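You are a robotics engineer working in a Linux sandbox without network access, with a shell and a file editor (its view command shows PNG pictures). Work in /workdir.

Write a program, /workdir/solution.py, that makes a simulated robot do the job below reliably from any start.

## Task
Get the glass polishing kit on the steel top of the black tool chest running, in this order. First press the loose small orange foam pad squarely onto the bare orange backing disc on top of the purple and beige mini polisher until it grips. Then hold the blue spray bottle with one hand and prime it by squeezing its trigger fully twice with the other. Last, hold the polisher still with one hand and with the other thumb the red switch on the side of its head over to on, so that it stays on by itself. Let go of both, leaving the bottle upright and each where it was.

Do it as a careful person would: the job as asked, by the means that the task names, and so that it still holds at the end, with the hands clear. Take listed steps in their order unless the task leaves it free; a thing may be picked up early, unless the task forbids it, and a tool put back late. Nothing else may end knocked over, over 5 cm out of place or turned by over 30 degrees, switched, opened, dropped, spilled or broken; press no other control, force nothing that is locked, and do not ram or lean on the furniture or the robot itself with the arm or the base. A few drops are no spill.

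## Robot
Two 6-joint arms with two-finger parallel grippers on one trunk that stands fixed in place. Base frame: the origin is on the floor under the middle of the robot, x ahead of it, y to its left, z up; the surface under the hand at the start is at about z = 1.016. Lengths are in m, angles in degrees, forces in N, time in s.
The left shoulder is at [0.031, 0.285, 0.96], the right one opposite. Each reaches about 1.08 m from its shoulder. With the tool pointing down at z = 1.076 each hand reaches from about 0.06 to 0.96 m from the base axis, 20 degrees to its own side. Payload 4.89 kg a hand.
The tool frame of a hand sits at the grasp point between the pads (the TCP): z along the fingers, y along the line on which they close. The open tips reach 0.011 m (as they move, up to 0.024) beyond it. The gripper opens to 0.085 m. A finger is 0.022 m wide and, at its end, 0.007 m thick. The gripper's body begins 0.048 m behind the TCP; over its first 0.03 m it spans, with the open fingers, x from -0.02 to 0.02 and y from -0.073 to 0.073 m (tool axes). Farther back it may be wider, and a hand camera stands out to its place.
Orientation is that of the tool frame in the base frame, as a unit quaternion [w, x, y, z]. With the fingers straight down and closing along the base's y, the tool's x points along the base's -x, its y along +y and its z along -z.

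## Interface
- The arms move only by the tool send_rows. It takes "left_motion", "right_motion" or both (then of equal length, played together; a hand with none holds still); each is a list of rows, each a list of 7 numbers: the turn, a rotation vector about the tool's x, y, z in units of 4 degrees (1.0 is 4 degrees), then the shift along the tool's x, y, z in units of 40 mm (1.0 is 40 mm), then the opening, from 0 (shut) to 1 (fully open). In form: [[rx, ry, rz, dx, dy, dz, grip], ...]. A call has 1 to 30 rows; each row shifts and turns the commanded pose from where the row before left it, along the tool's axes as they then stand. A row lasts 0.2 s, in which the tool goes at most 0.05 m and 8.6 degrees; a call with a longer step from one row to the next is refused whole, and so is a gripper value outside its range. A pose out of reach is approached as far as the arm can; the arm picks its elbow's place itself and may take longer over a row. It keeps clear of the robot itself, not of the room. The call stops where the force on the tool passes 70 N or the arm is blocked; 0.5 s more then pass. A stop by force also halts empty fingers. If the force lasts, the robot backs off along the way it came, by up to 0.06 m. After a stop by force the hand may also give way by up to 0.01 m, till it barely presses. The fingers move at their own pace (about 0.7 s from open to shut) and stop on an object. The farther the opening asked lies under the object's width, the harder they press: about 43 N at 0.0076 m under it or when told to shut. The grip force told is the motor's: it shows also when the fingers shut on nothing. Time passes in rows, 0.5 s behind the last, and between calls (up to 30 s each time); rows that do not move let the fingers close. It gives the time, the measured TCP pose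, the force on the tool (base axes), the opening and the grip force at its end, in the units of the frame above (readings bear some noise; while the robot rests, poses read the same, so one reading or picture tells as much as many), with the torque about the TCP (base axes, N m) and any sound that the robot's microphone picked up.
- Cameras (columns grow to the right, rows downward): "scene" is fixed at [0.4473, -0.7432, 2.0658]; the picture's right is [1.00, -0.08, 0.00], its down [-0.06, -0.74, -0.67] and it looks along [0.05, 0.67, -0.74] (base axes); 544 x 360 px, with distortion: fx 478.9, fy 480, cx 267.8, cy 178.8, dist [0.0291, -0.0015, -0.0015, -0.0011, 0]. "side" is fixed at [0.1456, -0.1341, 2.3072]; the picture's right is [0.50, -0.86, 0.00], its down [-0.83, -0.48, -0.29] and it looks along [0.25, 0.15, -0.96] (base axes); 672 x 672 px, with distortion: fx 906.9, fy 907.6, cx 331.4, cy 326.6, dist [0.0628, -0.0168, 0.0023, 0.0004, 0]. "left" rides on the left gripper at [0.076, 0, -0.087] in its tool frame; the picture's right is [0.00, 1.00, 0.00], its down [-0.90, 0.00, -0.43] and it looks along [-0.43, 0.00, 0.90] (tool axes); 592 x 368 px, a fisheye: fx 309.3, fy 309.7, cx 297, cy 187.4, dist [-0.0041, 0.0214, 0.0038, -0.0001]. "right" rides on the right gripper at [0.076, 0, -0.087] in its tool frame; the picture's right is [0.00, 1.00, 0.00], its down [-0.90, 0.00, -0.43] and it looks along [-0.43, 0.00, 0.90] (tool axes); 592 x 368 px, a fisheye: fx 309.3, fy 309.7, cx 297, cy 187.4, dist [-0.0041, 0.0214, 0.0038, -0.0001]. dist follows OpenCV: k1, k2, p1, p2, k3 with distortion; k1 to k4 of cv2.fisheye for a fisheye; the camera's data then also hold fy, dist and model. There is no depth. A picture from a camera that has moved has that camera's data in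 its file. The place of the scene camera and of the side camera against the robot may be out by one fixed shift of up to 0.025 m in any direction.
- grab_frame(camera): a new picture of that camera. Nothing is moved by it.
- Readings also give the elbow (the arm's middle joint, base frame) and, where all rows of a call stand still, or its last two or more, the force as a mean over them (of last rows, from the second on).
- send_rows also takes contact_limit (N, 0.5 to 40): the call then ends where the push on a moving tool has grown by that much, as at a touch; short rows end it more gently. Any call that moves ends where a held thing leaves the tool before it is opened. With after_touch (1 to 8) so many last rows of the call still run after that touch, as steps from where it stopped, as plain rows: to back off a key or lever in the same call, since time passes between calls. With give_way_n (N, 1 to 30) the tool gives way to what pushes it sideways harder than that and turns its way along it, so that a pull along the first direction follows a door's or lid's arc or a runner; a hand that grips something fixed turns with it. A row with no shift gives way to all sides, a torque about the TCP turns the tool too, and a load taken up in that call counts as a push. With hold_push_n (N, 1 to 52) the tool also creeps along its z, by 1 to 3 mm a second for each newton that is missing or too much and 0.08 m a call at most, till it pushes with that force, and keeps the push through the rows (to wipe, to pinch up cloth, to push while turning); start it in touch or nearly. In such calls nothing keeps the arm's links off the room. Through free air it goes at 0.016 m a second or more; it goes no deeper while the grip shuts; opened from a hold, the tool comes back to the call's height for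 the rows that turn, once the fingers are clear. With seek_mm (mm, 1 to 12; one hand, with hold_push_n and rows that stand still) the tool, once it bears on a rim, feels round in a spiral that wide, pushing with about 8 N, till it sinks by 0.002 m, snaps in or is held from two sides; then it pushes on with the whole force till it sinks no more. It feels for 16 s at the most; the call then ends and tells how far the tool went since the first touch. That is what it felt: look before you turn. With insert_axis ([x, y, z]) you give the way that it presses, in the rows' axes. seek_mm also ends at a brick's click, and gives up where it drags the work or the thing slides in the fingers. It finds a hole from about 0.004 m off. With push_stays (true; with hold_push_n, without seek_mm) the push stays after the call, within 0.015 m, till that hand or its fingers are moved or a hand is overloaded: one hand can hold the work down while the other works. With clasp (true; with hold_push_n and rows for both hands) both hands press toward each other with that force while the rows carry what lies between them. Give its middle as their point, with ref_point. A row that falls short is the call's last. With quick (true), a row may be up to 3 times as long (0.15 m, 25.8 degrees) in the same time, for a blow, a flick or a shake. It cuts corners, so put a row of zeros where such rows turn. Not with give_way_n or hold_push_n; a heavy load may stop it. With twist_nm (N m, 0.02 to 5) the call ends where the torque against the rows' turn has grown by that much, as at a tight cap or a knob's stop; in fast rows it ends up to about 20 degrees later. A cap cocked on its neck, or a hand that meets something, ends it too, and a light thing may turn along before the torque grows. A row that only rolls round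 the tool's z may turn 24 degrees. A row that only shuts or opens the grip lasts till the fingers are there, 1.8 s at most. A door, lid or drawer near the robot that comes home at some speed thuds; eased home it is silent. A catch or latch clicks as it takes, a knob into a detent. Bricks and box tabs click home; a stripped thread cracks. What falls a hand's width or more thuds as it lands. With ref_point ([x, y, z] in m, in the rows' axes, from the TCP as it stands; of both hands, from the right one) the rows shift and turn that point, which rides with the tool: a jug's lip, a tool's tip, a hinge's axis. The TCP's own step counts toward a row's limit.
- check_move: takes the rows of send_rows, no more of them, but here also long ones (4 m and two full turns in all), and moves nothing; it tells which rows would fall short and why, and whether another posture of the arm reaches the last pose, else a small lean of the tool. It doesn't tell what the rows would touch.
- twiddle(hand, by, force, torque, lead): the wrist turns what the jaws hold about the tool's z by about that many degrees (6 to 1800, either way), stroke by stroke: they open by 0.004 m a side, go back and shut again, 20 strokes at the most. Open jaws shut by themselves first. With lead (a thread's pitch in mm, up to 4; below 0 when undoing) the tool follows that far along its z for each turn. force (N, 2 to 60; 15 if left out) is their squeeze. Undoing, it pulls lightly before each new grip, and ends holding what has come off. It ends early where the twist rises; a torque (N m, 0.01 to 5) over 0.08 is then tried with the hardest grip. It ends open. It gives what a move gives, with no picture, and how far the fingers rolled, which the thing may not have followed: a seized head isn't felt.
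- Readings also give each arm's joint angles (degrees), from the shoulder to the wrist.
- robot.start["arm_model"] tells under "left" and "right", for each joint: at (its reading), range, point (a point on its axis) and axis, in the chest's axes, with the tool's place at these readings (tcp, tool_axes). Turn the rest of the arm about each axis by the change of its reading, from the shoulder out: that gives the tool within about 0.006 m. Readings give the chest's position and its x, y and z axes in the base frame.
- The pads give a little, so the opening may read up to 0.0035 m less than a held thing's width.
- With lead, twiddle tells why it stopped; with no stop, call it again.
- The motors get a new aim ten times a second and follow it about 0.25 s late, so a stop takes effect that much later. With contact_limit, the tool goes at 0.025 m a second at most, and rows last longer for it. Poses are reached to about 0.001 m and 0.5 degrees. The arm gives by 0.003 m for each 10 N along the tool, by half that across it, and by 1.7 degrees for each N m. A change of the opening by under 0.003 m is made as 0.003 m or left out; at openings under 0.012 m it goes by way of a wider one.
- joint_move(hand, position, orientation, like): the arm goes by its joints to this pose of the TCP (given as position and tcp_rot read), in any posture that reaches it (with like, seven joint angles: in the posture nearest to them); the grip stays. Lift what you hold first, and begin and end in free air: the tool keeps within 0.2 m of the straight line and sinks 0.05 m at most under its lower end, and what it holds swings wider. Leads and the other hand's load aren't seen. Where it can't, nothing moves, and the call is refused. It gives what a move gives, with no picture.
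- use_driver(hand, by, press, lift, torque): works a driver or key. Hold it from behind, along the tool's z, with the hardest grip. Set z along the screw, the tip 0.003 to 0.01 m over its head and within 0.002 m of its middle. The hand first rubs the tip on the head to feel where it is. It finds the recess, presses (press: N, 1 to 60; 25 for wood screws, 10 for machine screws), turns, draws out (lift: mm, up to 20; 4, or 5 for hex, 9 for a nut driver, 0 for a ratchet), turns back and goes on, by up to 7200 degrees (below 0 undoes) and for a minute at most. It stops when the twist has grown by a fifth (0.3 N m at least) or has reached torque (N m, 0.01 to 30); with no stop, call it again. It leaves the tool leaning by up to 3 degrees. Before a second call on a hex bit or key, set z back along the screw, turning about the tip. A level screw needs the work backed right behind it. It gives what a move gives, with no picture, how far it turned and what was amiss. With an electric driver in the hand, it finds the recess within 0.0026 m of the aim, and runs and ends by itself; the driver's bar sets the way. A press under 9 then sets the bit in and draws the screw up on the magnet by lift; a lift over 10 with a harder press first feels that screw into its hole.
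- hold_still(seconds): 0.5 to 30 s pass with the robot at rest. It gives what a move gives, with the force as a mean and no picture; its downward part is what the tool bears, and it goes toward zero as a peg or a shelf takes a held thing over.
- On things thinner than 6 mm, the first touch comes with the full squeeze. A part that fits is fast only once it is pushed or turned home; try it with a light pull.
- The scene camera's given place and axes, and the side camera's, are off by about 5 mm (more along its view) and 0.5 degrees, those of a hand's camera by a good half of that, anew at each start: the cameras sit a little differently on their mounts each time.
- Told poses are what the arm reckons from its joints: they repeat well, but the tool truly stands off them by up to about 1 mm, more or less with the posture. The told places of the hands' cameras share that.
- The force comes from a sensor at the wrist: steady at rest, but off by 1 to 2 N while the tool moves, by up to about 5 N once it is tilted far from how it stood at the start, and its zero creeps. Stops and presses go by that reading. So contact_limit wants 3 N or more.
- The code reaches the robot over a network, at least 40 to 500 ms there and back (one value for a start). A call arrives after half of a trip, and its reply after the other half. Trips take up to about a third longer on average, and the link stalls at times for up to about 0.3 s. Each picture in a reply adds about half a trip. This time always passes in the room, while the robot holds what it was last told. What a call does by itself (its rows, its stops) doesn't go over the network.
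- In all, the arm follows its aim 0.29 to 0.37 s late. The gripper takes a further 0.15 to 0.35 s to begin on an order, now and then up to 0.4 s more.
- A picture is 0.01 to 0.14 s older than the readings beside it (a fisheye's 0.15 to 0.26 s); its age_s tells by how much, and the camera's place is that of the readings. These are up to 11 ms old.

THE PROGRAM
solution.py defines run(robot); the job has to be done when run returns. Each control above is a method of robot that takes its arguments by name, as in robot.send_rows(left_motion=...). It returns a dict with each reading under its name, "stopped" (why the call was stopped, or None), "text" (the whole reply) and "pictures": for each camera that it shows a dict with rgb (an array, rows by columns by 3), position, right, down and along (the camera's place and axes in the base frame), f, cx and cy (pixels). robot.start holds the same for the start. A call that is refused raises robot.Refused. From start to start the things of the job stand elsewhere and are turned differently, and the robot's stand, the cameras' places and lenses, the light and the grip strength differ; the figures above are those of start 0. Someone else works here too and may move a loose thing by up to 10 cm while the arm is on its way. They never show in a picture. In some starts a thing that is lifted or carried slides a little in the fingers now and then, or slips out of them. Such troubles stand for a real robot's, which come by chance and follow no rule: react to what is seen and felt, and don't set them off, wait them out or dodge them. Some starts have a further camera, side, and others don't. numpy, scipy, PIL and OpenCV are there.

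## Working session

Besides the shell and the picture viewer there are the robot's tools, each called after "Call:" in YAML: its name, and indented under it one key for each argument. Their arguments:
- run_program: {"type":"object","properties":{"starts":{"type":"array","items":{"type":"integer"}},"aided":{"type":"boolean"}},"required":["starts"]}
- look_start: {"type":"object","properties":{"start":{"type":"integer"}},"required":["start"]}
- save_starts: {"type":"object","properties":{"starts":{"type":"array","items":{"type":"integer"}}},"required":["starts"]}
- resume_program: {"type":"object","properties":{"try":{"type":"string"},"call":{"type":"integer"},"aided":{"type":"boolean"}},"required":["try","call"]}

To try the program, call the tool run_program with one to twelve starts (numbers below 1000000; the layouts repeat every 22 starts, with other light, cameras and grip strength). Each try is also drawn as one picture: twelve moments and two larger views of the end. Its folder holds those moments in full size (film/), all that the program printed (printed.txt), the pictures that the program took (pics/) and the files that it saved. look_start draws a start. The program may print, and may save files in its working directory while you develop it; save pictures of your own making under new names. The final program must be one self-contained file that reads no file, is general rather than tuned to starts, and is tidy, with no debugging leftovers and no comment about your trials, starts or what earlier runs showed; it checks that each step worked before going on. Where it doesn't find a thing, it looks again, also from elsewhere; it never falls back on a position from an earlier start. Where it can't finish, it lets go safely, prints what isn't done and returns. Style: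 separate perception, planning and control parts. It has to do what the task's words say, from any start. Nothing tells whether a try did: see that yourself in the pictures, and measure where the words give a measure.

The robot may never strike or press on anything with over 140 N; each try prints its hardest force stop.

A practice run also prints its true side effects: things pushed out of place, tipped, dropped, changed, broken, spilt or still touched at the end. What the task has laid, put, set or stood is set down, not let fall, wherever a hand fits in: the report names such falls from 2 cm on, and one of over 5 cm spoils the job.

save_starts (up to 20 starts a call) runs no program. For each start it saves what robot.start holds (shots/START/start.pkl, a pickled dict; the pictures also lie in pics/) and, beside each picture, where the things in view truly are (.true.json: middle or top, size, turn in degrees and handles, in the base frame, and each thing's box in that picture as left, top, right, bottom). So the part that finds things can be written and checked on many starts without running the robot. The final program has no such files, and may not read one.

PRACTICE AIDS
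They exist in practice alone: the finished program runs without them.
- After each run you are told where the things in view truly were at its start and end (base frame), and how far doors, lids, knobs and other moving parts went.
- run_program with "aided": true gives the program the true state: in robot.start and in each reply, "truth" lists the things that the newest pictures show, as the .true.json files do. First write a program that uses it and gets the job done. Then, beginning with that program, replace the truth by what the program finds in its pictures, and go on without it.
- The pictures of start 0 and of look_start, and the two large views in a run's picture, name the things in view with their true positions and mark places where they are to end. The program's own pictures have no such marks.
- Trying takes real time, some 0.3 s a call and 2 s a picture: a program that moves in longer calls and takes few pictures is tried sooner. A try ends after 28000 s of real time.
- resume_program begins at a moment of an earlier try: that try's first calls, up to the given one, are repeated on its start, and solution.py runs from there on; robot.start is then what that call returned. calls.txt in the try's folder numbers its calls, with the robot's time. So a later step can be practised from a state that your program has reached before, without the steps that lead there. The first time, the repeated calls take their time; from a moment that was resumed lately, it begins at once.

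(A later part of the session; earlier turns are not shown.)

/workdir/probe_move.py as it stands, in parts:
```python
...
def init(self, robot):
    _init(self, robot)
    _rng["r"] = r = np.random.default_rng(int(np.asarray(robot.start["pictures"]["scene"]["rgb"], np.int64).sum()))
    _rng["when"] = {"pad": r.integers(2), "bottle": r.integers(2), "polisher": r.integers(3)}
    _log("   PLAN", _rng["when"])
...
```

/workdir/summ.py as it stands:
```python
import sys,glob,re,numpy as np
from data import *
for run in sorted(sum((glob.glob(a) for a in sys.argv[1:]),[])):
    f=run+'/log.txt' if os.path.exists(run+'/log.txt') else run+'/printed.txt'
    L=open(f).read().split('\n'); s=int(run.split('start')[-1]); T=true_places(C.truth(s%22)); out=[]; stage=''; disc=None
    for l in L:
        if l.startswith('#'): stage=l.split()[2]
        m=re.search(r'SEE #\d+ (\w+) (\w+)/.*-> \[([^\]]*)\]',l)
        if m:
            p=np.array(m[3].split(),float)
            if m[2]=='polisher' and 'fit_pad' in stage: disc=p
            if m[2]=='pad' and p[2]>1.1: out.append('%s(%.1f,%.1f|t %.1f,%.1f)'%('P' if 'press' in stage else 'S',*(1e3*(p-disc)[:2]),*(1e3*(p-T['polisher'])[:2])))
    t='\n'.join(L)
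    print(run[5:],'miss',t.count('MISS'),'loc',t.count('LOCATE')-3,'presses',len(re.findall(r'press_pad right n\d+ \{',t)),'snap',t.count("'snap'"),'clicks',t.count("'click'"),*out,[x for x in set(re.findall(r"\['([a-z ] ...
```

Call:
run_program:
  starts: [0,1,2,3,4,8,9,13,15,18,101,120]

```text
start 0: the program ran to its end; ended at 191 s after 107 calls; force stops 0; side effects: none; picture: runs/020_start0/film.png
truly, at the start (base frame, m): mini polisher backing plate middle [0.6, -0.07, 1.108], turned to 0.0 degrees (shut 0.0, open 360.0); glass cleaner spray bottle middle [0.468, 0.251, 1.128], turned 35.0 degrees; spray trigger middle [0.44, 0.231, 1.192], turned to -0.0 degrees (shut 0.0, open 18.0); mini polisher middle [0.6, 0.03, 1.058], turned -90.0 degrees; mini polisher switch middle [0.559, -0.07, 1.046], turned to -7.0 degrees (shut -7.0, open 7.0); pack charge button middle [0.588, 0.151, 1.12], slid to -0.0 (shut 0.0, open 0.003); chest key middle [0.47, -0.259, 1.02], turned -90.0 degrees; battery pack two middle [0.6, 0.121, 1.088], turned -90.0 degrees; mini polisher speed dial middle [0.6, 0.191, 1.038], turned to 0.0 degrees (shut 0.0, open 135.0); chest lock knob middle [0.379, -0.035, 0.947], turned to 0.0 degrees (shut 0.0, open 90.0); small cutting pad middle [0.76, -0.2, 1.027], turned -90.0 degrees
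truly, at the end (base frame, m): mini polisher backing plate middle [0.599, -0.07, 1.108], turned to 9929.0 degrees (shut 0.0, open 360.0); glass cleaner spray bottle middle [0.466, 0.25, 1.128], turned 34.0 degrees; spray trigger middle [0.438, 0.23, 1.192], turned to -0.0 degrees (shut 0.0, open 18.0); mini polisher middle [0.599, 0.03, 1.058], turned -90.0 degrees; mini polisher switch middle [0.558, -0.07, 1.046], turned to 7.0 degrees (shut -7.0, open 7.0); chest key middle [0.47, -0.259, 1.02], turned -90.0 degrees; pack charge button middle [0.587, 0.151, 1.12], slid to -0.0 (shut 0.0, open 0.003); small cutting pad middle [0.599, -0.07, 1.125], turned 119.0 degrees; battery pack two middle [0.599, 0.121, 1.088], turned -90.0 degrees; mini polisher speed dial middle [0.599, 0.191, 1.038], turned to 0.0 degrees (shut 0.0, open 135.0); chest lock knob middle [0.379, -0.035, 0.947], turned to 0.0 degrees (shut 0.0, open 90.0)
truly, parts that move: mini polisher backing plate turns from 0 (shut) to 360 (open) degrees: 0 at the start, 0 to 9929 on the way, 9929 at the end; spray trigger turns from 0 (shut) to 18 (open) degrees: -0 at the start, -0 to 18 on the way, -0 at the end; mini polisher switch turns from -7 (shut) to 7 (open) degrees: -7 at the start, -7 to 7 on the way, 7 at the end; pack charge button slides from 0 (shut) to 3 (open) mm: -0 at the start, -0 to -0 on the way, -0 at the end; mini polisher speed dial turns from 0 (shut) to 135 (open) degrees: 0 at the start, 0 to 0 on the way, 0 at the end; chest lock knob turns from 0 (shut) to 90 (open) degrees: 0 at the start, 0 to 0 on the way, 0 at the end; wide top chest drawer slides from 0 (shut) to 464 (open) mm: 0 at the start, 0 to 0 on the way, 0 at the end; tablet power key slides from 0 (shut) to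 3 (open) mm: -0 at the start, -0 to -0 on the way, -0 at the end
Done: finding the kit
Done: fitting the pad
Done: priming the bottle
Done: switching the polisher on

start 1: the program ran to its end; ended at 228 s after 111 calls; force stops 0; side effects: none; picture: runs/020_start1/film.png
truly, at the start (base frame, m): mini polisher backing plate middle [0.7, -0.07, 1.108], turned to 0.0 degrees (shut 0.0, open 360.0); glass cleaner spray bottle middle [0.735, 0.361, 1.128], turned 92.0 degrees; spray trigger middle [0.737, 0.326, 1.192], turned to -0.0 degrees (shut 0.0, open 18.0); mini polisher middle [0.7, 0.031, 1.058], turned -90.0 degrees; mini polisher switch middle [0.659, -0.07, 1.046], turned to -7.0 degrees (shut -7.0, open 7.0); pack charge button middle [0.688, 0.151, 1.12], slid to -0.0 (shut 0.0, open 0.003); battery pack two middle [0.7, 0.121, 1.088], turned -90.0 degrees; mini polisher speed dial middle [0.7, 0.191, 1.038], turned to 0.0 degrees (shut 0.0, open 135.0); chest key middle [0.57, -0.258, 1.02], turned -90.0 degrees; chest lock knob middle [0.479, -0.035, 0.947], turned to 0.0 degrees (shut 0.0, open 90.0)
truly, at the end (base frame, m): mini polisher backing plate middle [0.701, -0.07, 1.108], turned to 10441.3 degrees (shut 0.0, open 360.0); glass cleaner spray bottle middle [0.735, 0.361, 1.128], turned 93.0 degrees; spray trigger middle [0.737, 0.327, 1.192], turned to -0.0 degrees (shut 0.0, open 18.0); mini polisher middle [0.7, 0.031, 1.058], turned -90.0 degrees; mini polisher switch middle [0.66, -0.07, 1.046], turned to 7.0 degrees (shut -7.0, open 7.0); chest key middle [0.57, -0.258, 1.02], turned -90.0 degrees; pack charge button middle [0.687, 0.151, 1.12], slid to -0.0 (shut 0.0, open 0.003); small cutting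 pad middle [0.701, -0.07, 1.125], turned -88.0 degrees
truly, parts that move: mini polisher backing plate turns from 0 (shut) to 360 (open) degrees: 0 at the start, -0.1 to 10441.3 on the way, 10441.3 at the end; spray trigger turns from 0 (shut) to 18 (open) degrees: -0 at the start, -0 to 18 on the way, -0 at the end; mini polisher switch turns from -7 (shut) to 7 (open) degrees: -7 at the start, -7 to 7 on the way, 7 at the end; pack charge button slides from 0 (shut) to 3 (open) mm: -0 at the start, -0 to -0 on the way, -0 at the end; mini polisher speed dial turns from 0 (shut) to 135 (open) degrees: 0 at the start, 0 to 0 on the way, 0 at the end; chest lock knob turns from 0 (shut) to 90 (open) degrees: 0 at the start, 0 to 0 on the way, 0 at the end; tablet screen turns from 0 (shut) to 115 (open) degrees: 110 at the start, 110 to 110 on the way, 110 at the end; tablet power key slides from 0 (shut) to 3 (open) mm: -0 at the start, -0 to -0 on the way, -0 at the end
Done: finding the kit
Done: fitting the pad
Done: priming the bottle
Done: switching the polisher on

start 2: the program ran to its end; ended at 205 s after 131 calls; force stops 0; side effects: none; picture: runs/020_start2/film.png
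truly, at the start (base frame, m): mini polisher backing plate middle [0.65, -0.02, 1.108], turned to 0.0 degrees (shut 0.0, open 360.0); glass cleaner spray bottle middle [0.552, 0.28, 1.128], turned 105.0 degrees; spray trigger middle [0.561, 0.246, 1.192], turned to -0.0 degrees (shut 0.0, open 18.0); mini polisher middle [0.65, 0.08, 1.058], turned -90.0 degrees; mini polisher switch middle [0.609, -0.02, 1.046], turned to -7.0 degrees (shut -7.0, open 7.0); chest key middle [0.52, -0.209, 1.02], turned -90.0 degrees; pack charge button middle [0.638, 0.201, 1.12], slid to -0.0 (shut 0.0, open 0.003); chest lock knob middle [0.429, 0.015, 0.947], turned to 0.0 degrees (shut 0.0, open 90.0); battery pack two middle [0.65, 0.171, 1.088], turned -90.0 degrees; mini polisher speed dial middle [0.65, 0.241, 1.038], turned to 0.0 degrees (shut 0.0, open 135.0); small cutting pad middle [0.81, -0.15, 1.027], turned -90.0 degrees
truly, at the end (base frame, m): mini polisher backing plate middle [0.652, -0.019, 1.108], turned to 8846.1 degrees (shut 0.0, open 360.0); glass cleaner spray bottle middle [0.552, 0.281, 1.128], turned 106.0 degrees; spray trigger middle [0.562, 0.248, 1.192], turned to -0.0 degrees (shut 0.0, open 18.0); mini polisher middle [0.652, 0.081, 1.058], turned -90.0 degrees; mini polisher switch middle [0.611, -0.02, 1.046], turned to 7.0 degrees (shut -7.0, open 7.0); chest key middle [0.52, -0.209, 1.02], turned -90.0 degrees; pack charge button middle [0.639, 0.202, 1.12], slid to -0.0 (shut 0.0, open 0.003); battery pack two middle [0.651, 0.172, 1.088], turned -90.0 degrees; mini polisher speed dial middle [0.651, 0.241, 1.038], turned to 0.0 degrees (shut 0.0, open 135.0); small cutting pad middle [0.652, -0.019, 1.125], turned 103.0 degrees
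truly, parts that move: mini polisher backing plate turns from 0 (shut) to 360 (open) degrees: 0 at the start, 0 to 8846.1 on the way, 8846.1 at the end; spray trigger turns from 0 (shut) to 18 (open) degrees: -0 at the start, -0 to 18 on the way, -0 at the end; mini polisher switch turns from -7 (shut) to 7 (open) degrees: -7 at the start, -7 to 7 on the way, 7 at the end; pack charge button slides from 0 (shut) to 3 (open) mm: -0 at the start, -0 to -0 on the way, -0 at the end; chest lock knob turns from 0 (shut) to 90 (open) degrees: 0 at the start, 0 to 0 on the way, 0 at the end; mini polisher speed dial turns from 0 (shut) to 135 (open) degrees: 0 at the start, 0 to 0 on the way, 0 at the end; tablet power key slides from 0 (shut) to 3 (open) mm: -0 at the start, -0 to -0 on the way, -0 at the end; tablet screen turns from 0 (shut) to 115 (open) degrees: 110 at the start, 110 to 110 on the way, 110 at the end
Done: finding the kit
Done: fitting the pad
Done: priming the bottle
Done: switching the polisher on

start 3: the program ran to its end; ended at 181 s after 101 calls; force stops 0; side effects: none; picture: runs/020_start3/film.png
truly, at the start (base frame, m): mini polisher backing plate middle [0.65, -0.12, 1.108], turned to 0.0 degrees (shut 0.0, open 360.0); glass cleaner spray bottle middle [0.505, 0.156, 1.128], turned 50.0 degrees; spray trigger middle [0.483, 0.13, 1.192], turned to -0.0 degrees (shut 0.0, open 18.0); mini polisher middle [0.65, -0.019, 1.058], turned -90.0 degrees; mini polisher switch middle [0.609, -0.12, 1.046], turned to -7.0 degrees (shut -7.0, open 7.0); chest key middle [0.52, -0.308, 1.02], turned -90.0 degrees; pack charge button middle [0.638, 0.101, 1.12], slid to -0.0 (shut 0.0, open 0.003); battery pack two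 middle [0.65, 0.071, 1.088], turned -90.0 degrees; chest lock knob middle [0.429, -0.085, 0.947], turned to 0.0 degrees (shut 0.0, open 90.0); mini polisher speed dial middle [0.65, 0.141, 1.038], turned to 0.0 degrees (shut 0.0, open 135.0)
truly, at the end (base frame, m): mini polisher backing plate middle [0.65, -0.12, 1.108], turned to 9881.4 degrees (shut 0.0, open 360.0); glass cleaner spray bottle middle [0.505, 0.156, 1.128], turned 50.0 degrees; spray trigger middle [0.483, 0.13, 1.192], turned to -0.0 degrees (shut 0.0, open 18.0); mini polisher middle [0.65, -0.019, 1.058], turned -90.0 degrees; mini polisher switch middle [0.609, -0.12, 1.046], turned to 7.0 degrees (shut -7.0, open 7.0); chest key middle [0.52, -0.308, 1.02], turned -90.0 degrees; small cutting pad middle [0.65, -0.12, 1.125], turned 71.0 degrees; chest lock knob middle [0.429, -0.085, 0.947], turned to 0.0 degrees (shut 0.0, open 90.0); pack charge button middle [0.637, 0.101, 1.12], slid to -0.0 (shut 0.0, open 0.003); mini polisher speed dial middle [0.649, 0.141, 1.038], turned to 0.0 degrees (shut 0.0, open 135.0)
truly, parts that move: mini polisher backing plate turns from 0 (shut) to 360 (open) degrees: 0 at the start, 0 to 9881.4 on the way, 9881.4 at the end; spray trigger turns from 0 (shut) to 18 (open) degrees: -0 at the start, -0 to 18 on the way, -0 at the end; mini polisher switch turns from -7 (shut) to 7 (open) degrees: -7 at the start, -7 to 7 on the way, 7 at the end; pack charge button slides from 0 (shut) to 3 (open) mm: -0 at the start, -0 to -0 on the way, -0 at the end; chest lock knob turns from 0 (shut) to 90 (open) degrees: 0 at the start, 0 to 0 on the way, 0 at the end; mini polisher speed dial turns from 0 (shut) to 135 (open) degrees: 0 at the start, 0 to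 0 on the way, 0 at the end; tablet power key slides from 0 (shut) to 3 (open) mm: -0 at the start, -0 to -0 on the way, -0 at the end; wide top chest drawer slides from 0 (shut) to 464 (open) mm: 0 at the start, 0 to 0 on the way, 0 at the end
Done: finding the kit
Done: fitting the pad
Done: priming the bottle
Done: switching the polisher on

start 4: the program ran to its end; ended at 164 s after 92 calls; force stops 0; side effects: none; picture: runs/020_start4/film.png
truly, at the start (base frame, m): mini polisher backing plate middle [0.6, -0.07, 1.108], turned to 0.0 degrees (shut 0.0, open 360.0); glass cleaner spray bottle middle [0.432, 0.165, 1.128], turned 107.0 degrees; spray trigger middle [0.442, 0.132, 1.192], turned to -0.0 degrees (shut 0.0, open 18.0); mini polisher middle [0.6, 0.031, 1.058], turned -90.0 degrees; mini polisher switch middle [0.559, -0.07, 1.046], turned to -7.0 degrees (shut -7.0, open 7.0); pack charge button middle [0.588, 0.151, 1.12], slid to -0.0 (shut 0.0, open 0.003); battery pack two middle [0.6, 0.121, 1.088], turned -90.0 degrees; mini polisher speed dial middle [0.6, 0.191, 1.038], turned to 0.0 degrees (shut 0.0, open 135.0); chest key middle [0.47, -0.258, 1.02], turned -90.0 degrees; chest lock knob middle [0.379, -0.035, 0.947], turned to 0.0 degrees (shut 0.0, open 90.0)
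truly, at the end (base frame, m): mini polisher backing plate middle [0.6, -0.07, 1.108], turned to 9342.6 degrees (shut 0.0, open 360.0); glass cleaner spray bottle middle [0.432, 0.162, 1.128], turned 104.0 degrees; spray trigger middle [0.441, 0.128, 1.192], turned to -0.0 degrees (shut 0.0, open 18.0); mini polisher middle [0.6, 0.031, 1.058], turned -90.0 degrees; mini polisher switch middle [0.559, -0.07, 1.046], turned to 7.0 degrees (shut -7.0, open 7.0); chest key middle [0.47, -0.258, 1.02], turned -90.0 degrees; pack charge button middle [0.588, 0.151, 1.12], slid to -0.0 (shut 0.0, open 0.003); small cutting pad middle [0.6, -0.07, 1.125], turned -107.0 degrees; battery pack two middle [0.6, 0.121, 1.088], turned -90.0 degrees; mini polisher speed dial middle [0.6, 0.191, 1.038], turned to 0.0 degrees (shut 0.0, open 135.0); chest lock knob middle [0.379, -0.035, 0.947], turned to 0.0 degrees (shut 0.0, open 90.0)
truly, parts that move: mini polisher backing plate turns from 0 (shut) to 360 (open) degrees: 0 at the start, 0 to 9342.6 on the way, 9342.6 at the end; spray trigger turns from 0 (shut) to 18 (open) degrees: -0 at the start, -0 to 18 on the way, -0 at the end; mini polisher switch turns from -7 (shut) to 7 (open) degrees: -7 at the start, -7 to 7 on the way, 7 at the end; pack charge button slides from 0 (shut) to 3 (open) mm: -0 at the start, -0 to -0 on the way, -0 at the end; mini polisher speed dial turns from 0 (shut) to 135 (open) degrees: 0 at the start, 0 to 0 on the way, 0 at the end; chest lock knob turns from 0 (shut) to 90 (open) degrees: 0 at the start, 0 to 0 on the way, 0 at the end; tablet power key slides from 0 (shut) to 3 (open) mm: -0 at the start, -0 to -0 on the way, -0 at the end; wide top chest drawer slides from 0 (shut)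 to 464 (open) mm: 0 at the start, 0 to 0 on the way, 0 at the end
Done: finding the kit
Done: fitting the pad
Done: priming the bottle
Done: switching the polisher on

start 8: the program ran to its end; ended at 175 s after 91 calls; force stops 0; side effects: none; picture: runs/020_start8/film.png
truly, at the start (base frame, m): mini polisher backing plate middle [0.65, -0.12, 1.108], turned to 0.0 degrees (shut 0.0, open 360.0); glass cleaner spray bottle middle [0.537, 0.179, 1.128], turned 80.0 degrees; spray trigger middle [0.531, 0.145, 1.192], turned to -0.0 degrees (shut 0.0, open 18.0); mini polisher middle [0.65, -0.019, 1.058], turned -90.0 degrees; mini polisher switch middle [0.609, -0.12, 1.046], turned to -7.0 degrees (shut -7.0, open 7.0); pack charge button middle [0.638, 0.101, 1.12], slid to -0.0 (shut 0.0, open 0.003); battery pack two middle [0.65, 0.071, 1.088], turned -90.0 degrees; mini polisher speed dial middle [0.65, 0.141, 1.038], turned to 0.0 degrees (shut 0.0, open 135.0); chest key middle [0.52, -0.308, 1.02], turned -90.0 degrees; chest lock knob middle [0.429, -0.085, 0.947], turned to 0.0 degrees (shut 0.0, open 90.0)
truly, at the end (base frame, m): mini polisher backing plate middle [0.649, -0.12, 1.108], turned to 9833.9 degrees (shut 0.0, open 360.0); glass cleaner spray bottle middle [0.537, 0.179, 1.128], turned 80.0 degrees; spray trigger middle [0.531, 0.145, 1.192], turned to -0.0 degrees (shut 0.0, open 18.0); mini polisher middle [0.649, -0.019, 1.058], turned -90.0 degrees; mini polisher switch middle [0.608, -0.12, 1.046], turned to 7.0 degrees (shut -7.0, open 7.0); chest key middle [0.52, -0.308, 1.02], turned -90.0 degrees; small cutting pad middle [0.649, -0.12, 1.125], turned 24.0 degrees; chest lock knob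 middle [0.429, -0.085, 0.947], turned to 0.0 degrees (shut 0.0, open 90.0); pack charge button middle [0.638, 0.101, 1.12], slid to -0.0 (shut 0.0, open 0.003)
truly, parts that move: mini polisher backing plate turns from 0 (shut) to 360 (open) degrees: 0 at the start, 0 to 9833.9 on the way, 9833.9 at the end; spray trigger turns from 0 (shut) to 18 (open) degrees: -0 at the start, -0 to 18 on the way, -0 at the end; mini polisher switch turns from -7 (shut) to 7 (open) degrees: -7 at the start, -7 to 7 on the way, 7 at the end; pack charge button slides from 0 (shut) to 3 (open) mm: -0 at the start, -0 to -0 on the way, -0 at the end; mini polisher speed dial turns from 0 (shut) to 135 (open) degrees: 0 at the start, 0 to 0 on the way, 0 at the end; chest lock knob turns from 0 (shut) to 90 (open) degrees: 0 at the start, 0 to 0 on the way, 0 at the end; tablet power key slides from 0 (shut) to 3 (open) mm: -0 at the start, -0 to -0 on the way, -0 at the end; tablet screen turns from 0 (shut) to 115 (open) degrees: 110 at the start, 110 to 110 on the way, 110 at the end
Done: finding the kit
Done: fitting the pad
Done: priming the bottle
Done: switching the polisher on

start 9: the program ran to its end; ended at 165 s after 91 calls; force stops 0; side effects: none; picture: runs/020_start9/film.png
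truly, at the start (base frame, m): mini polisher backing plate middle [0.65, -0.07, 1.108], turned to 0.0 degrees (shut 0.0, open 360.0); glass cleaner spray bottle middle [0.611, 0.355, 1.128], turned 89.0 degrees; spray trigger middle [0.61, 0.321, 1.192], turned to -0.0 degrees (shut 0.0, open 18.0); mini polisher middle [0.65, 0.03, 1.058], turned -90.0 degrees; mini polisher switch middle [0.609, -0.07, 1.046], turned to -7.0 degrees (shut -7.0, open 7.0); chest key middle [0.52, -0.259, 1.02], turned -90.0 degrees; pack charge button middle [0.638, 0.151, 1.12], slid to -0.0 (shut 0.0, open 0.003); chest lock knob middle [0.429, -0.035, 0.947], turned to 0.0 degrees (shut 0.0, open 90.0); battery pack two middle [0.65, 0.121, 1.088], turned -90.0 degrees; mini polisher speed dial middle [0.65, 0.191, 1.038], turned to 0.0 degrees (shut 0.0, open 135.0)
truly, at the end (base frame, m): mini polisher backing plate middle [0.651, -0.07, 1.108], turned to 8587.2 degrees (shut 0.0, open 360.0); glass cleaner spray bottle middle [0.611, 0.357, 1.128], turned 90.0 degrees; spray trigger middle [0.611, 0.322, 1.192], turned to -0.0 degrees (shut 0.0, open 18.0); mini polisher middle [0.65, 0.03, 1.058], turned -90.0 degrees; mini polisher switch middle [0.61, -0.071, 1.046], turned to 7.0 degrees (shut -7.0, open 7.0); chest key middle [0.52, -0.259, 1.02], turned -90.0 degrees; pack charge button middle [0.638, 0.151, 1.12], slid to -0.0 (shut 0.0, open 0.003); small cutting pad middle [0.651, -0.07, 1.125], turned -143.0 degrees; battery pack two middle [0.65, 0.121, 1.088], turned -90.0 degrees; mini polisher speed dial middle [0.649, 0.191, 1.038], turned to 0.0 degrees (shut 0.0, open 135.0); chest lock knob middle [0.429, -0.035, 0.947], turned to 0.0 degrees (shut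 0.0, open 90.0)
truly, parts that move: mini polisher backing plate turns from 0 (shut) to 360 (open) degrees: 0 at the start, 0 to 8587.2 on the way, 8587.2 at the end; spray trigger turns from 0 (shut) to 18 (open) degrees: -0 at the start, -0 to 18 on the way, -0 at the end; mini polisher switch turns from -7 (shut) to 7 (open) degrees: -7 at the start, -7 to 7 on the way, 7 at the end; pack charge button slides from 0 (shut) to 3 (open) mm: -0 at the start, -0 to -0 on the way, -0 at the end; chest lock knob turns from 0 (shut) to 90 (open) degrees: 0 at the start, 0 to 0 on the way, 0 at the end; mini polisher speed dial turns from 0 (shut) to 135 (open) degrees: 0 at the start, 0 to 0 on the way, 0 at the end; tablet power key slides from 0 (shut) to 3 (open) mm: -0 at the start, -0 to -0 on the way, -0 at the end; wide top chest drawer slides from 0 (shut) to 464 (open) mm: 0 at the start, 0 to 0 on the way, 0 at the end
Done: finding the kit
Done: fitting the pad
Done: priming the bottle
Done: switching the polisher on

start 13: the program ran to its end; ended at 164 s after 100 calls; force stops 0; side effects: none; picture: runs/020_start13/film.png
truly, at the start (base frame, m): mini polisher backing plate middle [0.7, -0.07, 1.108], turned to 0.0 degrees (shut 0.0, open 360.0); glass cleaner spray bottle middle [0.601, 0.128, 1.128], turned 102.0 degrees; spray trigger middle [0.608, 0.094, 1.192], turned to -0.0 degrees (shut 0.0, open 18.0); mini polisher middle [0.7, 0.031, 1.058], turned -90.0 degrees; mini polisher switch middle [0.659, -0.07, 1.046], turned to -7.0 degrees (shut -7.0, open 7.0); pack charge button middle [0.688, 0.151, 1.12], slid to -0.0 (shut 0.0, open 0.003); chest key middle [0.57, -0.258, 1.02], turned -90.0 degrees; battery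 pack two middle [0.7, 0.121, 1.088], turned -90.0 degrees; mini polisher speed dial middle [0.7, 0.191, 1.038], turned to 0.0 degrees (shut 0.0, open 135.0); chest lock knob middle [0.479, -0.035, 0.947], turned to 0.0 degrees (shut 0.0, open 90.0)
truly, at the end (base frame, m): mini polisher backing plate middle [0.7, -0.07, 1.108], turned to 8608.4 degrees (shut 0.0, open 360.0); glass cleaner spray bottle middle [0.601, 0.129, 1.128], turned 103.0 degrees; spray trigger middle [0.608, 0.096, 1.192], turned to -0.0 degrees (shut 0.0, open 18.0); mini polisher middle [0.699, 0.03, 1.058], turned -90.0 degrees; mini polisher switch middle [0.659, -0.07, 1.046], turned to 7.0 degrees (shut -7.0, open 7.0); chest key middle [0.57, -0.258, 1.02], turned -90.0 degrees; pack charge button middle [0.687, 0.151, 1.12], slid to -0.0 (shut 0.0, open 0.003); small cutting pad middle [0.7, -0.07, 1.125], turned -127.0 degrees
truly, parts that move: mini polisher backing plate turns from 0 (shut) to 360 (open) degrees: 0 at the start, 0 to 8608.4 on the way, 8608.4 at the end; spray trigger turns from 0 (shut) to 18 (open) degrees: -0 at the start, -0 to 18 on the way, -0 at the end; mini polisher switch turns from -7 (shut) to 7 (open) degrees: -7 at the start, -7 to 7 on the way, 7 at the end; pack charge button slides from 0 (shut) to 3 (open) mm: -0 at the start, -0 to -0 on the way, -0 at the end; mini polisher speed dial turns from 0 (shut) to 135 (open) degrees: 0 at the start, 0 to 0 on the way, 0 at the end; chest lock knob turns from 0 (shut) to 90 (open) degrees: 0 at the start, 0 to 0 on the way, 0 at the end; tablet power key slides from 0 (shut) to 3 (open) mm: -0 at the start, -0 to -0 on the way, -0 at the end; wide top chest drawer slides from 0 (shut) to 464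 (open) mm: 0 at the start, 0 to 0 on the way, 0 at the end
Done: finding the kit
Done: fitting the pad
Done: priming the bottle
Done: switching the polisher on

start 15: the program ran to its end; ended at 183 s after 112 calls; force stops 0; side effects: none; picture: runs/020_start15/film.png
truly, at the start (base frame, m): mini polisher backing plate middle [0.7, -0.12, 1.108], turned to 0.0 degrees (shut 0.0, open 360.0); glass cleaner spray bottle middle [0.584, 0.221, 1.128], turned 72.0 degrees; spray trigger middle [0.573, 0.188, 1.192], turned to -0.0 degrees (shut 0.0, open 18.0); mini polisher middle [0.7, -0.02, 1.058], turned -90.0 degrees; mini polisher switch middle [0.659, -0.12, 1.046], turned to -7.0 degrees (shut -7.0, open 7.0); chest key middle [0.57, -0.309, 1.02], turned -90.0 degrees; chest lock knob middle [0.479, -0.085, 0.947], turned to 0.0 degrees (shut 0.0, open 90.0); pack charge button middle [0.688, 0.101, 1.12], slid to -0.0 (shut 0.0, open 0.003); battery pack two middle [0.7, 0.071, 1.088], turned -90.0 degrees; mini polisher speed dial middle [0.7, 0.141, 1.038], turned to 0.0 degrees (shut 0.0, open 135.0)
truly, at the end (base frame, m): mini polisher backing plate middle [0.698, -0.12, 1.108], turned to 8872.4 degrees (shut 0.0, open 360.0); glass cleaner spray bottle middle [0.584, 0.221, 1.128], turned 72.0 degrees; spray trigger middle [0.574, 0.188, 1.192], turned to -0.0 degrees (shut 0.0, open 18.0); mini polisher middle [0.698, -0.02, 1.058], turned -90.0 degrees; mini polisher switch middle [0.657, -0.121, 1.046], turned to 7.0 degrees (shut -7.0, open 7.0); chest key middle [0.57, -0.309, 1.02], turned -90.0 degrees; small cutting pad middle [0.698, -0.12, 1.125], turned 142.0 degrees; chest lock knob middle [0.479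, -0.085, 0.947], turned to 0.0 degrees (shut 0.0, open 90.0); pack charge button middle [0.686, 0.101, 1.12], slid to -0.0 (shut 0.0, open 0.003)
truly, parts that move: mini polisher backing plate turns from 0 (shut) to 360 (open) degrees: 0 at the start, -0.1 to 8872.4 on the way, 8872.4 at the end; spray trigger turns from 0 (shut) to 18 (open) degrees: -0 at the start, -0 to 18 on the way, -0 at the end; mini polisher switch turns from -7 (shut) to 7 (open) degrees: -7 at the start, -7 to 7 on the way, 7 at the end; chest lock knob turns from 0 (shut) to 90 (open) degrees: 0 at the start, 0 to 0 on the way, 0 at the end; pack charge button slides from 0 (shut) to 3 (open) mm: -0 at the start, -0 to -0 on the way, -0 at the end; mini polisher speed dial turns from 0 (shut) to 135 (open) degrees: 0 at the start, 0 to 0 on the way, 0 at the end; tablet power key slides from 0 (shut) to 3 (open) mm: -0 at the start, -0 to -0 on the way, -0 at the end; wide top chest drawer slides from 0 (shut) to 464 (open) mm: 0 at the start, 0 to 0 on the way, 0 at the end
Done: finding the kit
Done: fitting the pad
Done: priming the bottle
Done: switching the polisher on

start 18: the program ran to its end; ended at 203 s after 131 calls; force stops 0; side effects: none; picture: runs/020_start18/film.png
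truly, at the start (base frame, m): mini polisher backing plate middle [0.7, -0.07, 1.108], turned to 0.0 degrees (shut 0.0, open 360.0); glass cleaner spray bottle middle [0.651, 0.283, 1.128], turned 99.0 degrees; spray trigger middle [0.657, 0.249, 1.192], turned to -0.0 degrees (shut 0.0, open 18.0); mini polisher middle [0.7, 0.031, 1.058], turned -90.0 degrees; mini polisher switch middle [0.659, -0.07, 1.046], turned to -7.0 degrees (shut -7.0, open 7.0); pack charge button middle [0.688, 0.151, 1.12], slid to -0.0 (shut 0.0, open 0.003); chest key middle [0.57, -0.258, 1.02], turned -90.0 degrees; battery pack two middle [0.7, 0.121, 1.088], turned -90.0 degrees; chest lock knob middle [0.479, -0.035, 0.947], turned to 0.0 degrees (shut 0.0, open 90.0); mini polisher speed dial middle [0.7, 0.191, 1.038], turned to 0.0 degrees (shut 0.0, open 135.0)
truly, at the end (base frame, m): mini polisher backing plate middle [0.698, -0.07, 1.108], turned to 9178.9 degrees (shut 0.0, open 360.0); glass cleaner spray bottle middle [0.651, 0.282, 1.128], turned 99.0 degrees; spray trigger middle [0.657, 0.248, 1.192], turned to -0.0 degrees (shut 0.0, open 18.0); mini polisher middle [0.698, 0.031, 1.058], turned -90.0 degrees; mini polisher switch middle [0.657, -0.07, 1.046], turned to 7.0 degrees (shut -7.0, open 7.0); chest key middle [0.57, -0.258, 1.02], turned -90.0 degrees; pack charge button middle [0.687, 0.151, 1.12], slid to -0.0 (shut 0.0, open 0.003); small cutting pad middle [0.698, -0.07, 1.125], turned 84.0 degrees; chest lock knob middle [0.479, -0.035, 0.947], turned to 0.0 degrees (shut 0.0, open 90.0)
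truly, parts that move: mini polisher backing plate turns from 0 (shut) to 360 (open) degrees: 0 at the start, 0 to 9178.9 on the way, 9178.9 at the end; spray trigger turns from 0 (shut) to 18 (open) degrees: -0 at the start, -0 to 18 on the way, -0 at the end; mini polisher switch turns from -7 (shut) to 7 (open) degrees: -7 at the start, -7 to 7 on the way, 7 at the end; pack charge button slides from 0 (shut) to 3 (open) mm: -0 at the start, -0 to -0 on the way, -0 at the end; chest lock knob turns from 0 (shut) to 90 (open) degrees: 0 at the start, 0 to 0 on the way, 0 at the end; mini polisher speed dial turns from 0 (shut) to 135 (open) degrees: 0 at the start, 0 to 0 on the way, 0 at the end; tablet power key slides from 0 (shut) to 3 (open) mm: -0 at the start, -0 to -0 on the way, -0 at the end; tablet screen turns from 0 (shut) to 115 (open) degrees: 110 at the start, 110 to 110 on the way, 110 at the end
Done: finding the kit
Done: fitting the pad
Done: priming the bottle
Done: switching the polisher on

start 101: the program ran to its end; ended at 160 s after 94 calls; force stops 0; side effects: none; picture: runs/020_start101/film.png
truly, at the start (base frame, m): mini polisher backing plate middle [0.7, -0.07, 1.108], turned to 0.0 degrees (shut 0.0, open 360.0); glass cleaner spray bottle middle [0.601, 0.128, 1.128], turned 102.0 degrees; spray trigger middle [0.608, 0.094, 1.192], turned to -0.0 degrees (shut 0.0, open 18.0); mini polisher middle [0.7, 0.031, 1.058], turned -90.0 degrees; mini polisher switch middle [0.659, -0.07, 1.046], turned to -7.0 degrees (shut -7.0, open 7.0); chest key middle [0.57, -0.258, 1.02], turned -90.0 degrees; pack charge button middle [0.688, 0.151, 1.12], slid to -0.0 (shut 0.0, open 0.003); battery pack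 two middle [0.7, 0.121, 1.088], turned -90.0 degrees; chest lock knob middle [0.479, -0.035, 0.947], turned to 0.0 degrees (shut 0.0, open 90.0); mini polisher speed dial middle [0.7, 0.191, 1.038], turned to 0.0 degrees (shut 0.0, open 135.0)
truly, at the end (base frame, m): mini polisher backing plate middle [0.699, -0.069, 1.108], turned to 9569.8 degrees (shut 0.0, open 360.0); glass cleaner spray bottle middle [0.601, 0.127, 1.128], turned 102.0 degrees; spray trigger middle [0.608, 0.094, 1.192], turned to -0.0 degrees (shut 0.0, open 18.0); mini polisher middle [0.698, 0.032, 1.058], turned -90.0 degrees; mini polisher switch middle [0.658, -0.07, 1.046], turned to 7.0 degrees (shut -7.0, open 7.0); chest key middle [0.57, -0.258, 1.02], turned -90.0 degrees; pack charge button middle [0.685, 0.152, 1.12], slid to -0.0 (shut 0.0, open 0.003); small cutting pad middle [0.699, -0.069, 1.125], turned 120.0 degrees; chest lock knob middle [0.479, -0.035, 0.947], turned to 0.0 degrees (shut 0.0, open 90.0)
truly, parts that move: mini polisher backing plate turns from 0 (shut) to 360 (open) degrees: 0 at the start, 0 to 9569.8 on the way, 9569.8 at the end; spray trigger turns from 0 (shut) to 18 (open) degrees: -0 at the start, -0 to 18 on the way, -0 at the end; mini polisher switch turns from -7 (shut) to 7 (open) degrees: -7 at the start, -7 to 7 on the way, 7 at the end; pack charge button slides from 0 (shut) to 3 (open) mm: -0 at the start, -0 to -0 on the way, -0 at the end; chest lock knob turns from 0 (shut) to 90 (open) degrees: 0 at the start, 0 to 0 on the way, 0 at the end; mini polisher speed dial turns from 0 (shut) to 135 (open) degrees: 0 at the start, 0 to 0 on the way, 0 at the end; tablet power key slides from 0 (shut) to 3 (open) mm: -0 at the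 start, -0 to -0 on the way, -0 at the end; wide top chest drawer slides from 0 (shut) to 464 (open) mm: 0 at the start, 0 to 0 on the way, 0 at the end
Done: finding the kit
Done: fitting the pad
Done: priming the bottle
Done: switching the polisher on

start 120: the program ran to its end; ended at 188 s after 92 calls; force stops 0; side effects: none; picture: runs/020_start120/film.png
truly, at the start (base frame, m): mini polisher backing plate middle [0.65, -0.12, 1.108], turned to 0.0 degrees (shut 0.0, open 360.0); glass cleaner spray bottle middle [0.513, 0.216, 1.128], turned 57.0 degrees; spray trigger middle [0.494, 0.187, 1.192], turned to -0.0 degrees (shut 0.0, open 18.0); mini polisher middle [0.65, -0.019, 1.058], turned -90.0 degrees; mini polisher switch middle [0.609, -0.12, 1.046], turned to -7.0 degrees (shut -7.0, open 7.0); chest key middle [0.52, -0.308, 1.02], turned -90.0 degrees; pack charge button middle [0.638, 0.101, 1.12], slid to -0.0 (shut 0.0, open 0.003); battery pack two middle [0.65, 0.071, 1.088], turned -90.0 degrees; mini polisher speed dial middle [0.65, 0.141, 1.038], turned to 0.0 degrees (shut 0.0, open 135.0); chest lock knob middle [0.429, -0.085, 0.947], turned to 0.0 degrees (shut 0.0, open 90.0); small cutting pad middle [0.81, -0.25, 1.027], turned -90.0 degrees
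truly, at the end (base frame, m): mini polisher backing plate middle [0.648, -0.12, 1.108], turned to 10610.4 degrees (shut 0.0, open 360.0); glass cleaner spray bottle middle [0.512, 0.215, 1.128], turned 56.0 degrees; spray trigger middle [0.493, 0.186, 1.192], turned to -0.0 degrees (shut 0.0, open 18.0); mini polisher middle [0.649, -0.019, 1.058], turned -90.0 degrees; mini polisher switch middle [0.607, -0.12, 1.046], turned to 7.0 degrees (shut -7.0, open 7.0); chest key middle [0.52, -0.308, 1.02], turned -90.0 degrees; small cutting pad middle [0.648, -0.12, 1.125], turned 75.0 degrees; chest lock knob middle [0.429, -0.085, 0.947], turned to 0.0 degrees (shut 0.0, open 90.0); pack charge button middle [0.637, 0.101, 1.12], slid to -0.0 (shut 0.0, open 0.003)
truly, parts that move: mini polisher backing plate turns from 0 (shut) to 360 (open) degrees: 0 at the start, 0 to 10610.4 on the way, 10610.4 at the end; spray trigger turns from 0 (shut) to 18 (open) degrees: -0 at the start, -0 to 18 on the way, -0 at the end; mini polisher switch turns from -7 (shut) to 7 (open) degrees: -7 at the start, -7 to 7 on the way, 7 at the end; pack charge button slides from 0 (shut) to 3 (open) mm: -0 at the start, -0 to -0 on the way, -0 at the end; mini polisher speed dial turns from 0 (shut) to 135 (open) degrees: 0 at the start, 0 to 0 on the way, 0 at the end; chest lock knob turns from 0 (shut) to 90 (open) degrees: 0 at the start, 0 to 0 on the way, 0 at the end; tablet power key slides from 0 (shut) to 3 (open) mm: -0 at the start, -0 to -0 on the way, -0 at the end; wide top chest drawer slides from 0 (shut) to 464 (open) mm: 0 at the start, 0 to 0 on the way, 0 at the end
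Done: finding the kit
Done: fitting the pad
Done: priming the bottle
Done: switching the polisher on
```

```bash
cd /workdir && for f in runs/020_*/log.txt; do echo "== $f $(grep PLAN $f | sed 's/np.int64//g') | $(grep -E 'FAKE|MISS|left the tool|blocked' $f | awk '{ if ($1=="FAKE") printf "F:%s ", $3; else if ($1=="MISS") printf "MISS:%s ", $4; else printf "LOST(%s) ", $1 }')"; done; python3 summ.py 'runs/020_*' | cut -c1-200
```

```text
== runs/020_start0/log.txt    PLAN {'pad': (1), 'bottle': (0), 'polisher': (0)} | F:bottle F:polisher MISS:polisher F:pad MISS:pad 
== runs/020_start1/log.txt    PLAN {'pad': (0), 'bottle': (0), 'polisher': (2)} | F:bottle MISS:bottle F:pad F:polisher MISS:polisher 
== runs/020_start101/log.txt    PLAN {'pad': (0), 'bottle': (1), 'polisher': (2)} | F:pad F:bottle MISS:bottle F:polisher 
== runs/020_start120/log.txt    PLAN {'pad': (1), 'bottle': (0), 'polisher': (2)} | F:bottle F:pad F:polisher MISS:polisher 
== runs/020_start13/log.txt    PLAN {'pad': (1), 'bottle': (1), 'polisher': (1)} | F:pad F:polisher MISS:polisher F:bottle 
== runs/020_start15/log.txt    PLAN {'pad': (0), 'bottle': (1), 'polisher': (2)} | F:pad MISS:pad F:bottle MISS:bottle F:polisher MISS:polisher 
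== runs/020_start18/log.txt    PLAN {'pad': (0), 'bottle': (1), 'polisher': (0)} | F:polisher F:pad MISS:pad LOST(#30) MISS:pad F:bottle MISS:bottle 
== runs/020_start2/log.txt    PLAN {'pad': (0), 'bottle': (1), 'polisher': (0)} | F:polisher MISS:polisher F:pad LOST(#28) MISS:pad F:bottle MISS:bottle 
== runs/020_start3/log.txt    PLAN {'pad': (0), 'bottle': (1), 'polisher': (1)} | F:pad MISS:pad F:polisher MISS:polisher F:bottle 
== runs/020_start4/log.txt    PLAN {'pad': (1), 'bottle': (1), 'polisher': (2)} | F:pad F:bottle MISS:bottle F:polisher 
== runs/020_start8/log.txt    PLAN {'pad': (1), 'bottle': (0), 'polisher': (0)} | F:bottle F:polisher MISS:polisher F:pad 
== runs/020_start9/log.txt    PLAN {'pad': (0), 'bottle': (1), 'polisher': (2)} | F:pad F:bottle F:polisher 
020_start0 miss 2 loc 4 presses 1 snap 1 clicks 3 S(-0.1,0.1|t -1.3,-0.4) P(-0.5,0.1|t -1.7,-0.4) 
020_start1 miss 2 loc 4 presses 1 snap 1 clicks 3 S(-0.1,-0.1|t -0.6,-1.7) P(-0.5,-0.1|t -1.0,-1.7) 
020_start101 miss 1 loc 2 presses 1 snap 1 clicks 3 S(-0.4,0.1|t 2.4,-0.2) P(-0.6,0.1|t 2.2,-0.2) 
020_start120 miss 1 loc 2 presses 1 snap 1 clicks 3 S(-0.9,-0.2|t -2.1,0.5) P(-1.1,-0.2|t -2.3,0.5) 
020_start13 miss 1 loc 2 presses 1 snap 1 clicks 3 S(-0.7,-0.5|t 0.3,-2.1) P(-1.0,-0.3|t 0.0,-1.9) 
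020_start15 miss 3 loc 6 presses 1 snap 1 clicks 3 S(-0.4,-0.2|t -2.6,0.7) P(-0.5,-0.3|t -2.7,0.6) 
020_start18 miss 3 loc 6 presses 1 snap 1 clicks 3 S(-0.1,-0.3|t -1.3,0.8) P(-0.5,-0.2|t -1.7,0.9) ['thud']
020_start2 miss 3 loc 6 presses 1 snap 1 clicks 3 S(0.7,-0.4|t 2.5,-0.5) P(0.3,-0.2|t 2.1,-0.3) 
020_start3 miss 2 loc 4 presses 1 snap 1 clicks 3 S(-0.2,-0.1|t -0.5,1.8) P(-0.7,-0.4|t -1.0,1.5) 
020_start4 miss 1 loc 2 presses 1 snap 1 clicks 3 S(-1.5,-0.2|t 0.1,1.5) P(-1.6,-0.1|t 0.0,1.6) 
020_start8 miss 1 loc 2 presses 1 snap 1 clicks 3 S(0.0,0.3|t -1.0,1.8) P(-0.4,0.3|t -1.4,1.8) 
020_start9 miss 0 loc 0 presses 1 snap 1 clicks 3 S(-0.7,-0.1|t 0.1,0.6) P(-1.2,-0.4|t -0.4,0.3) 
```

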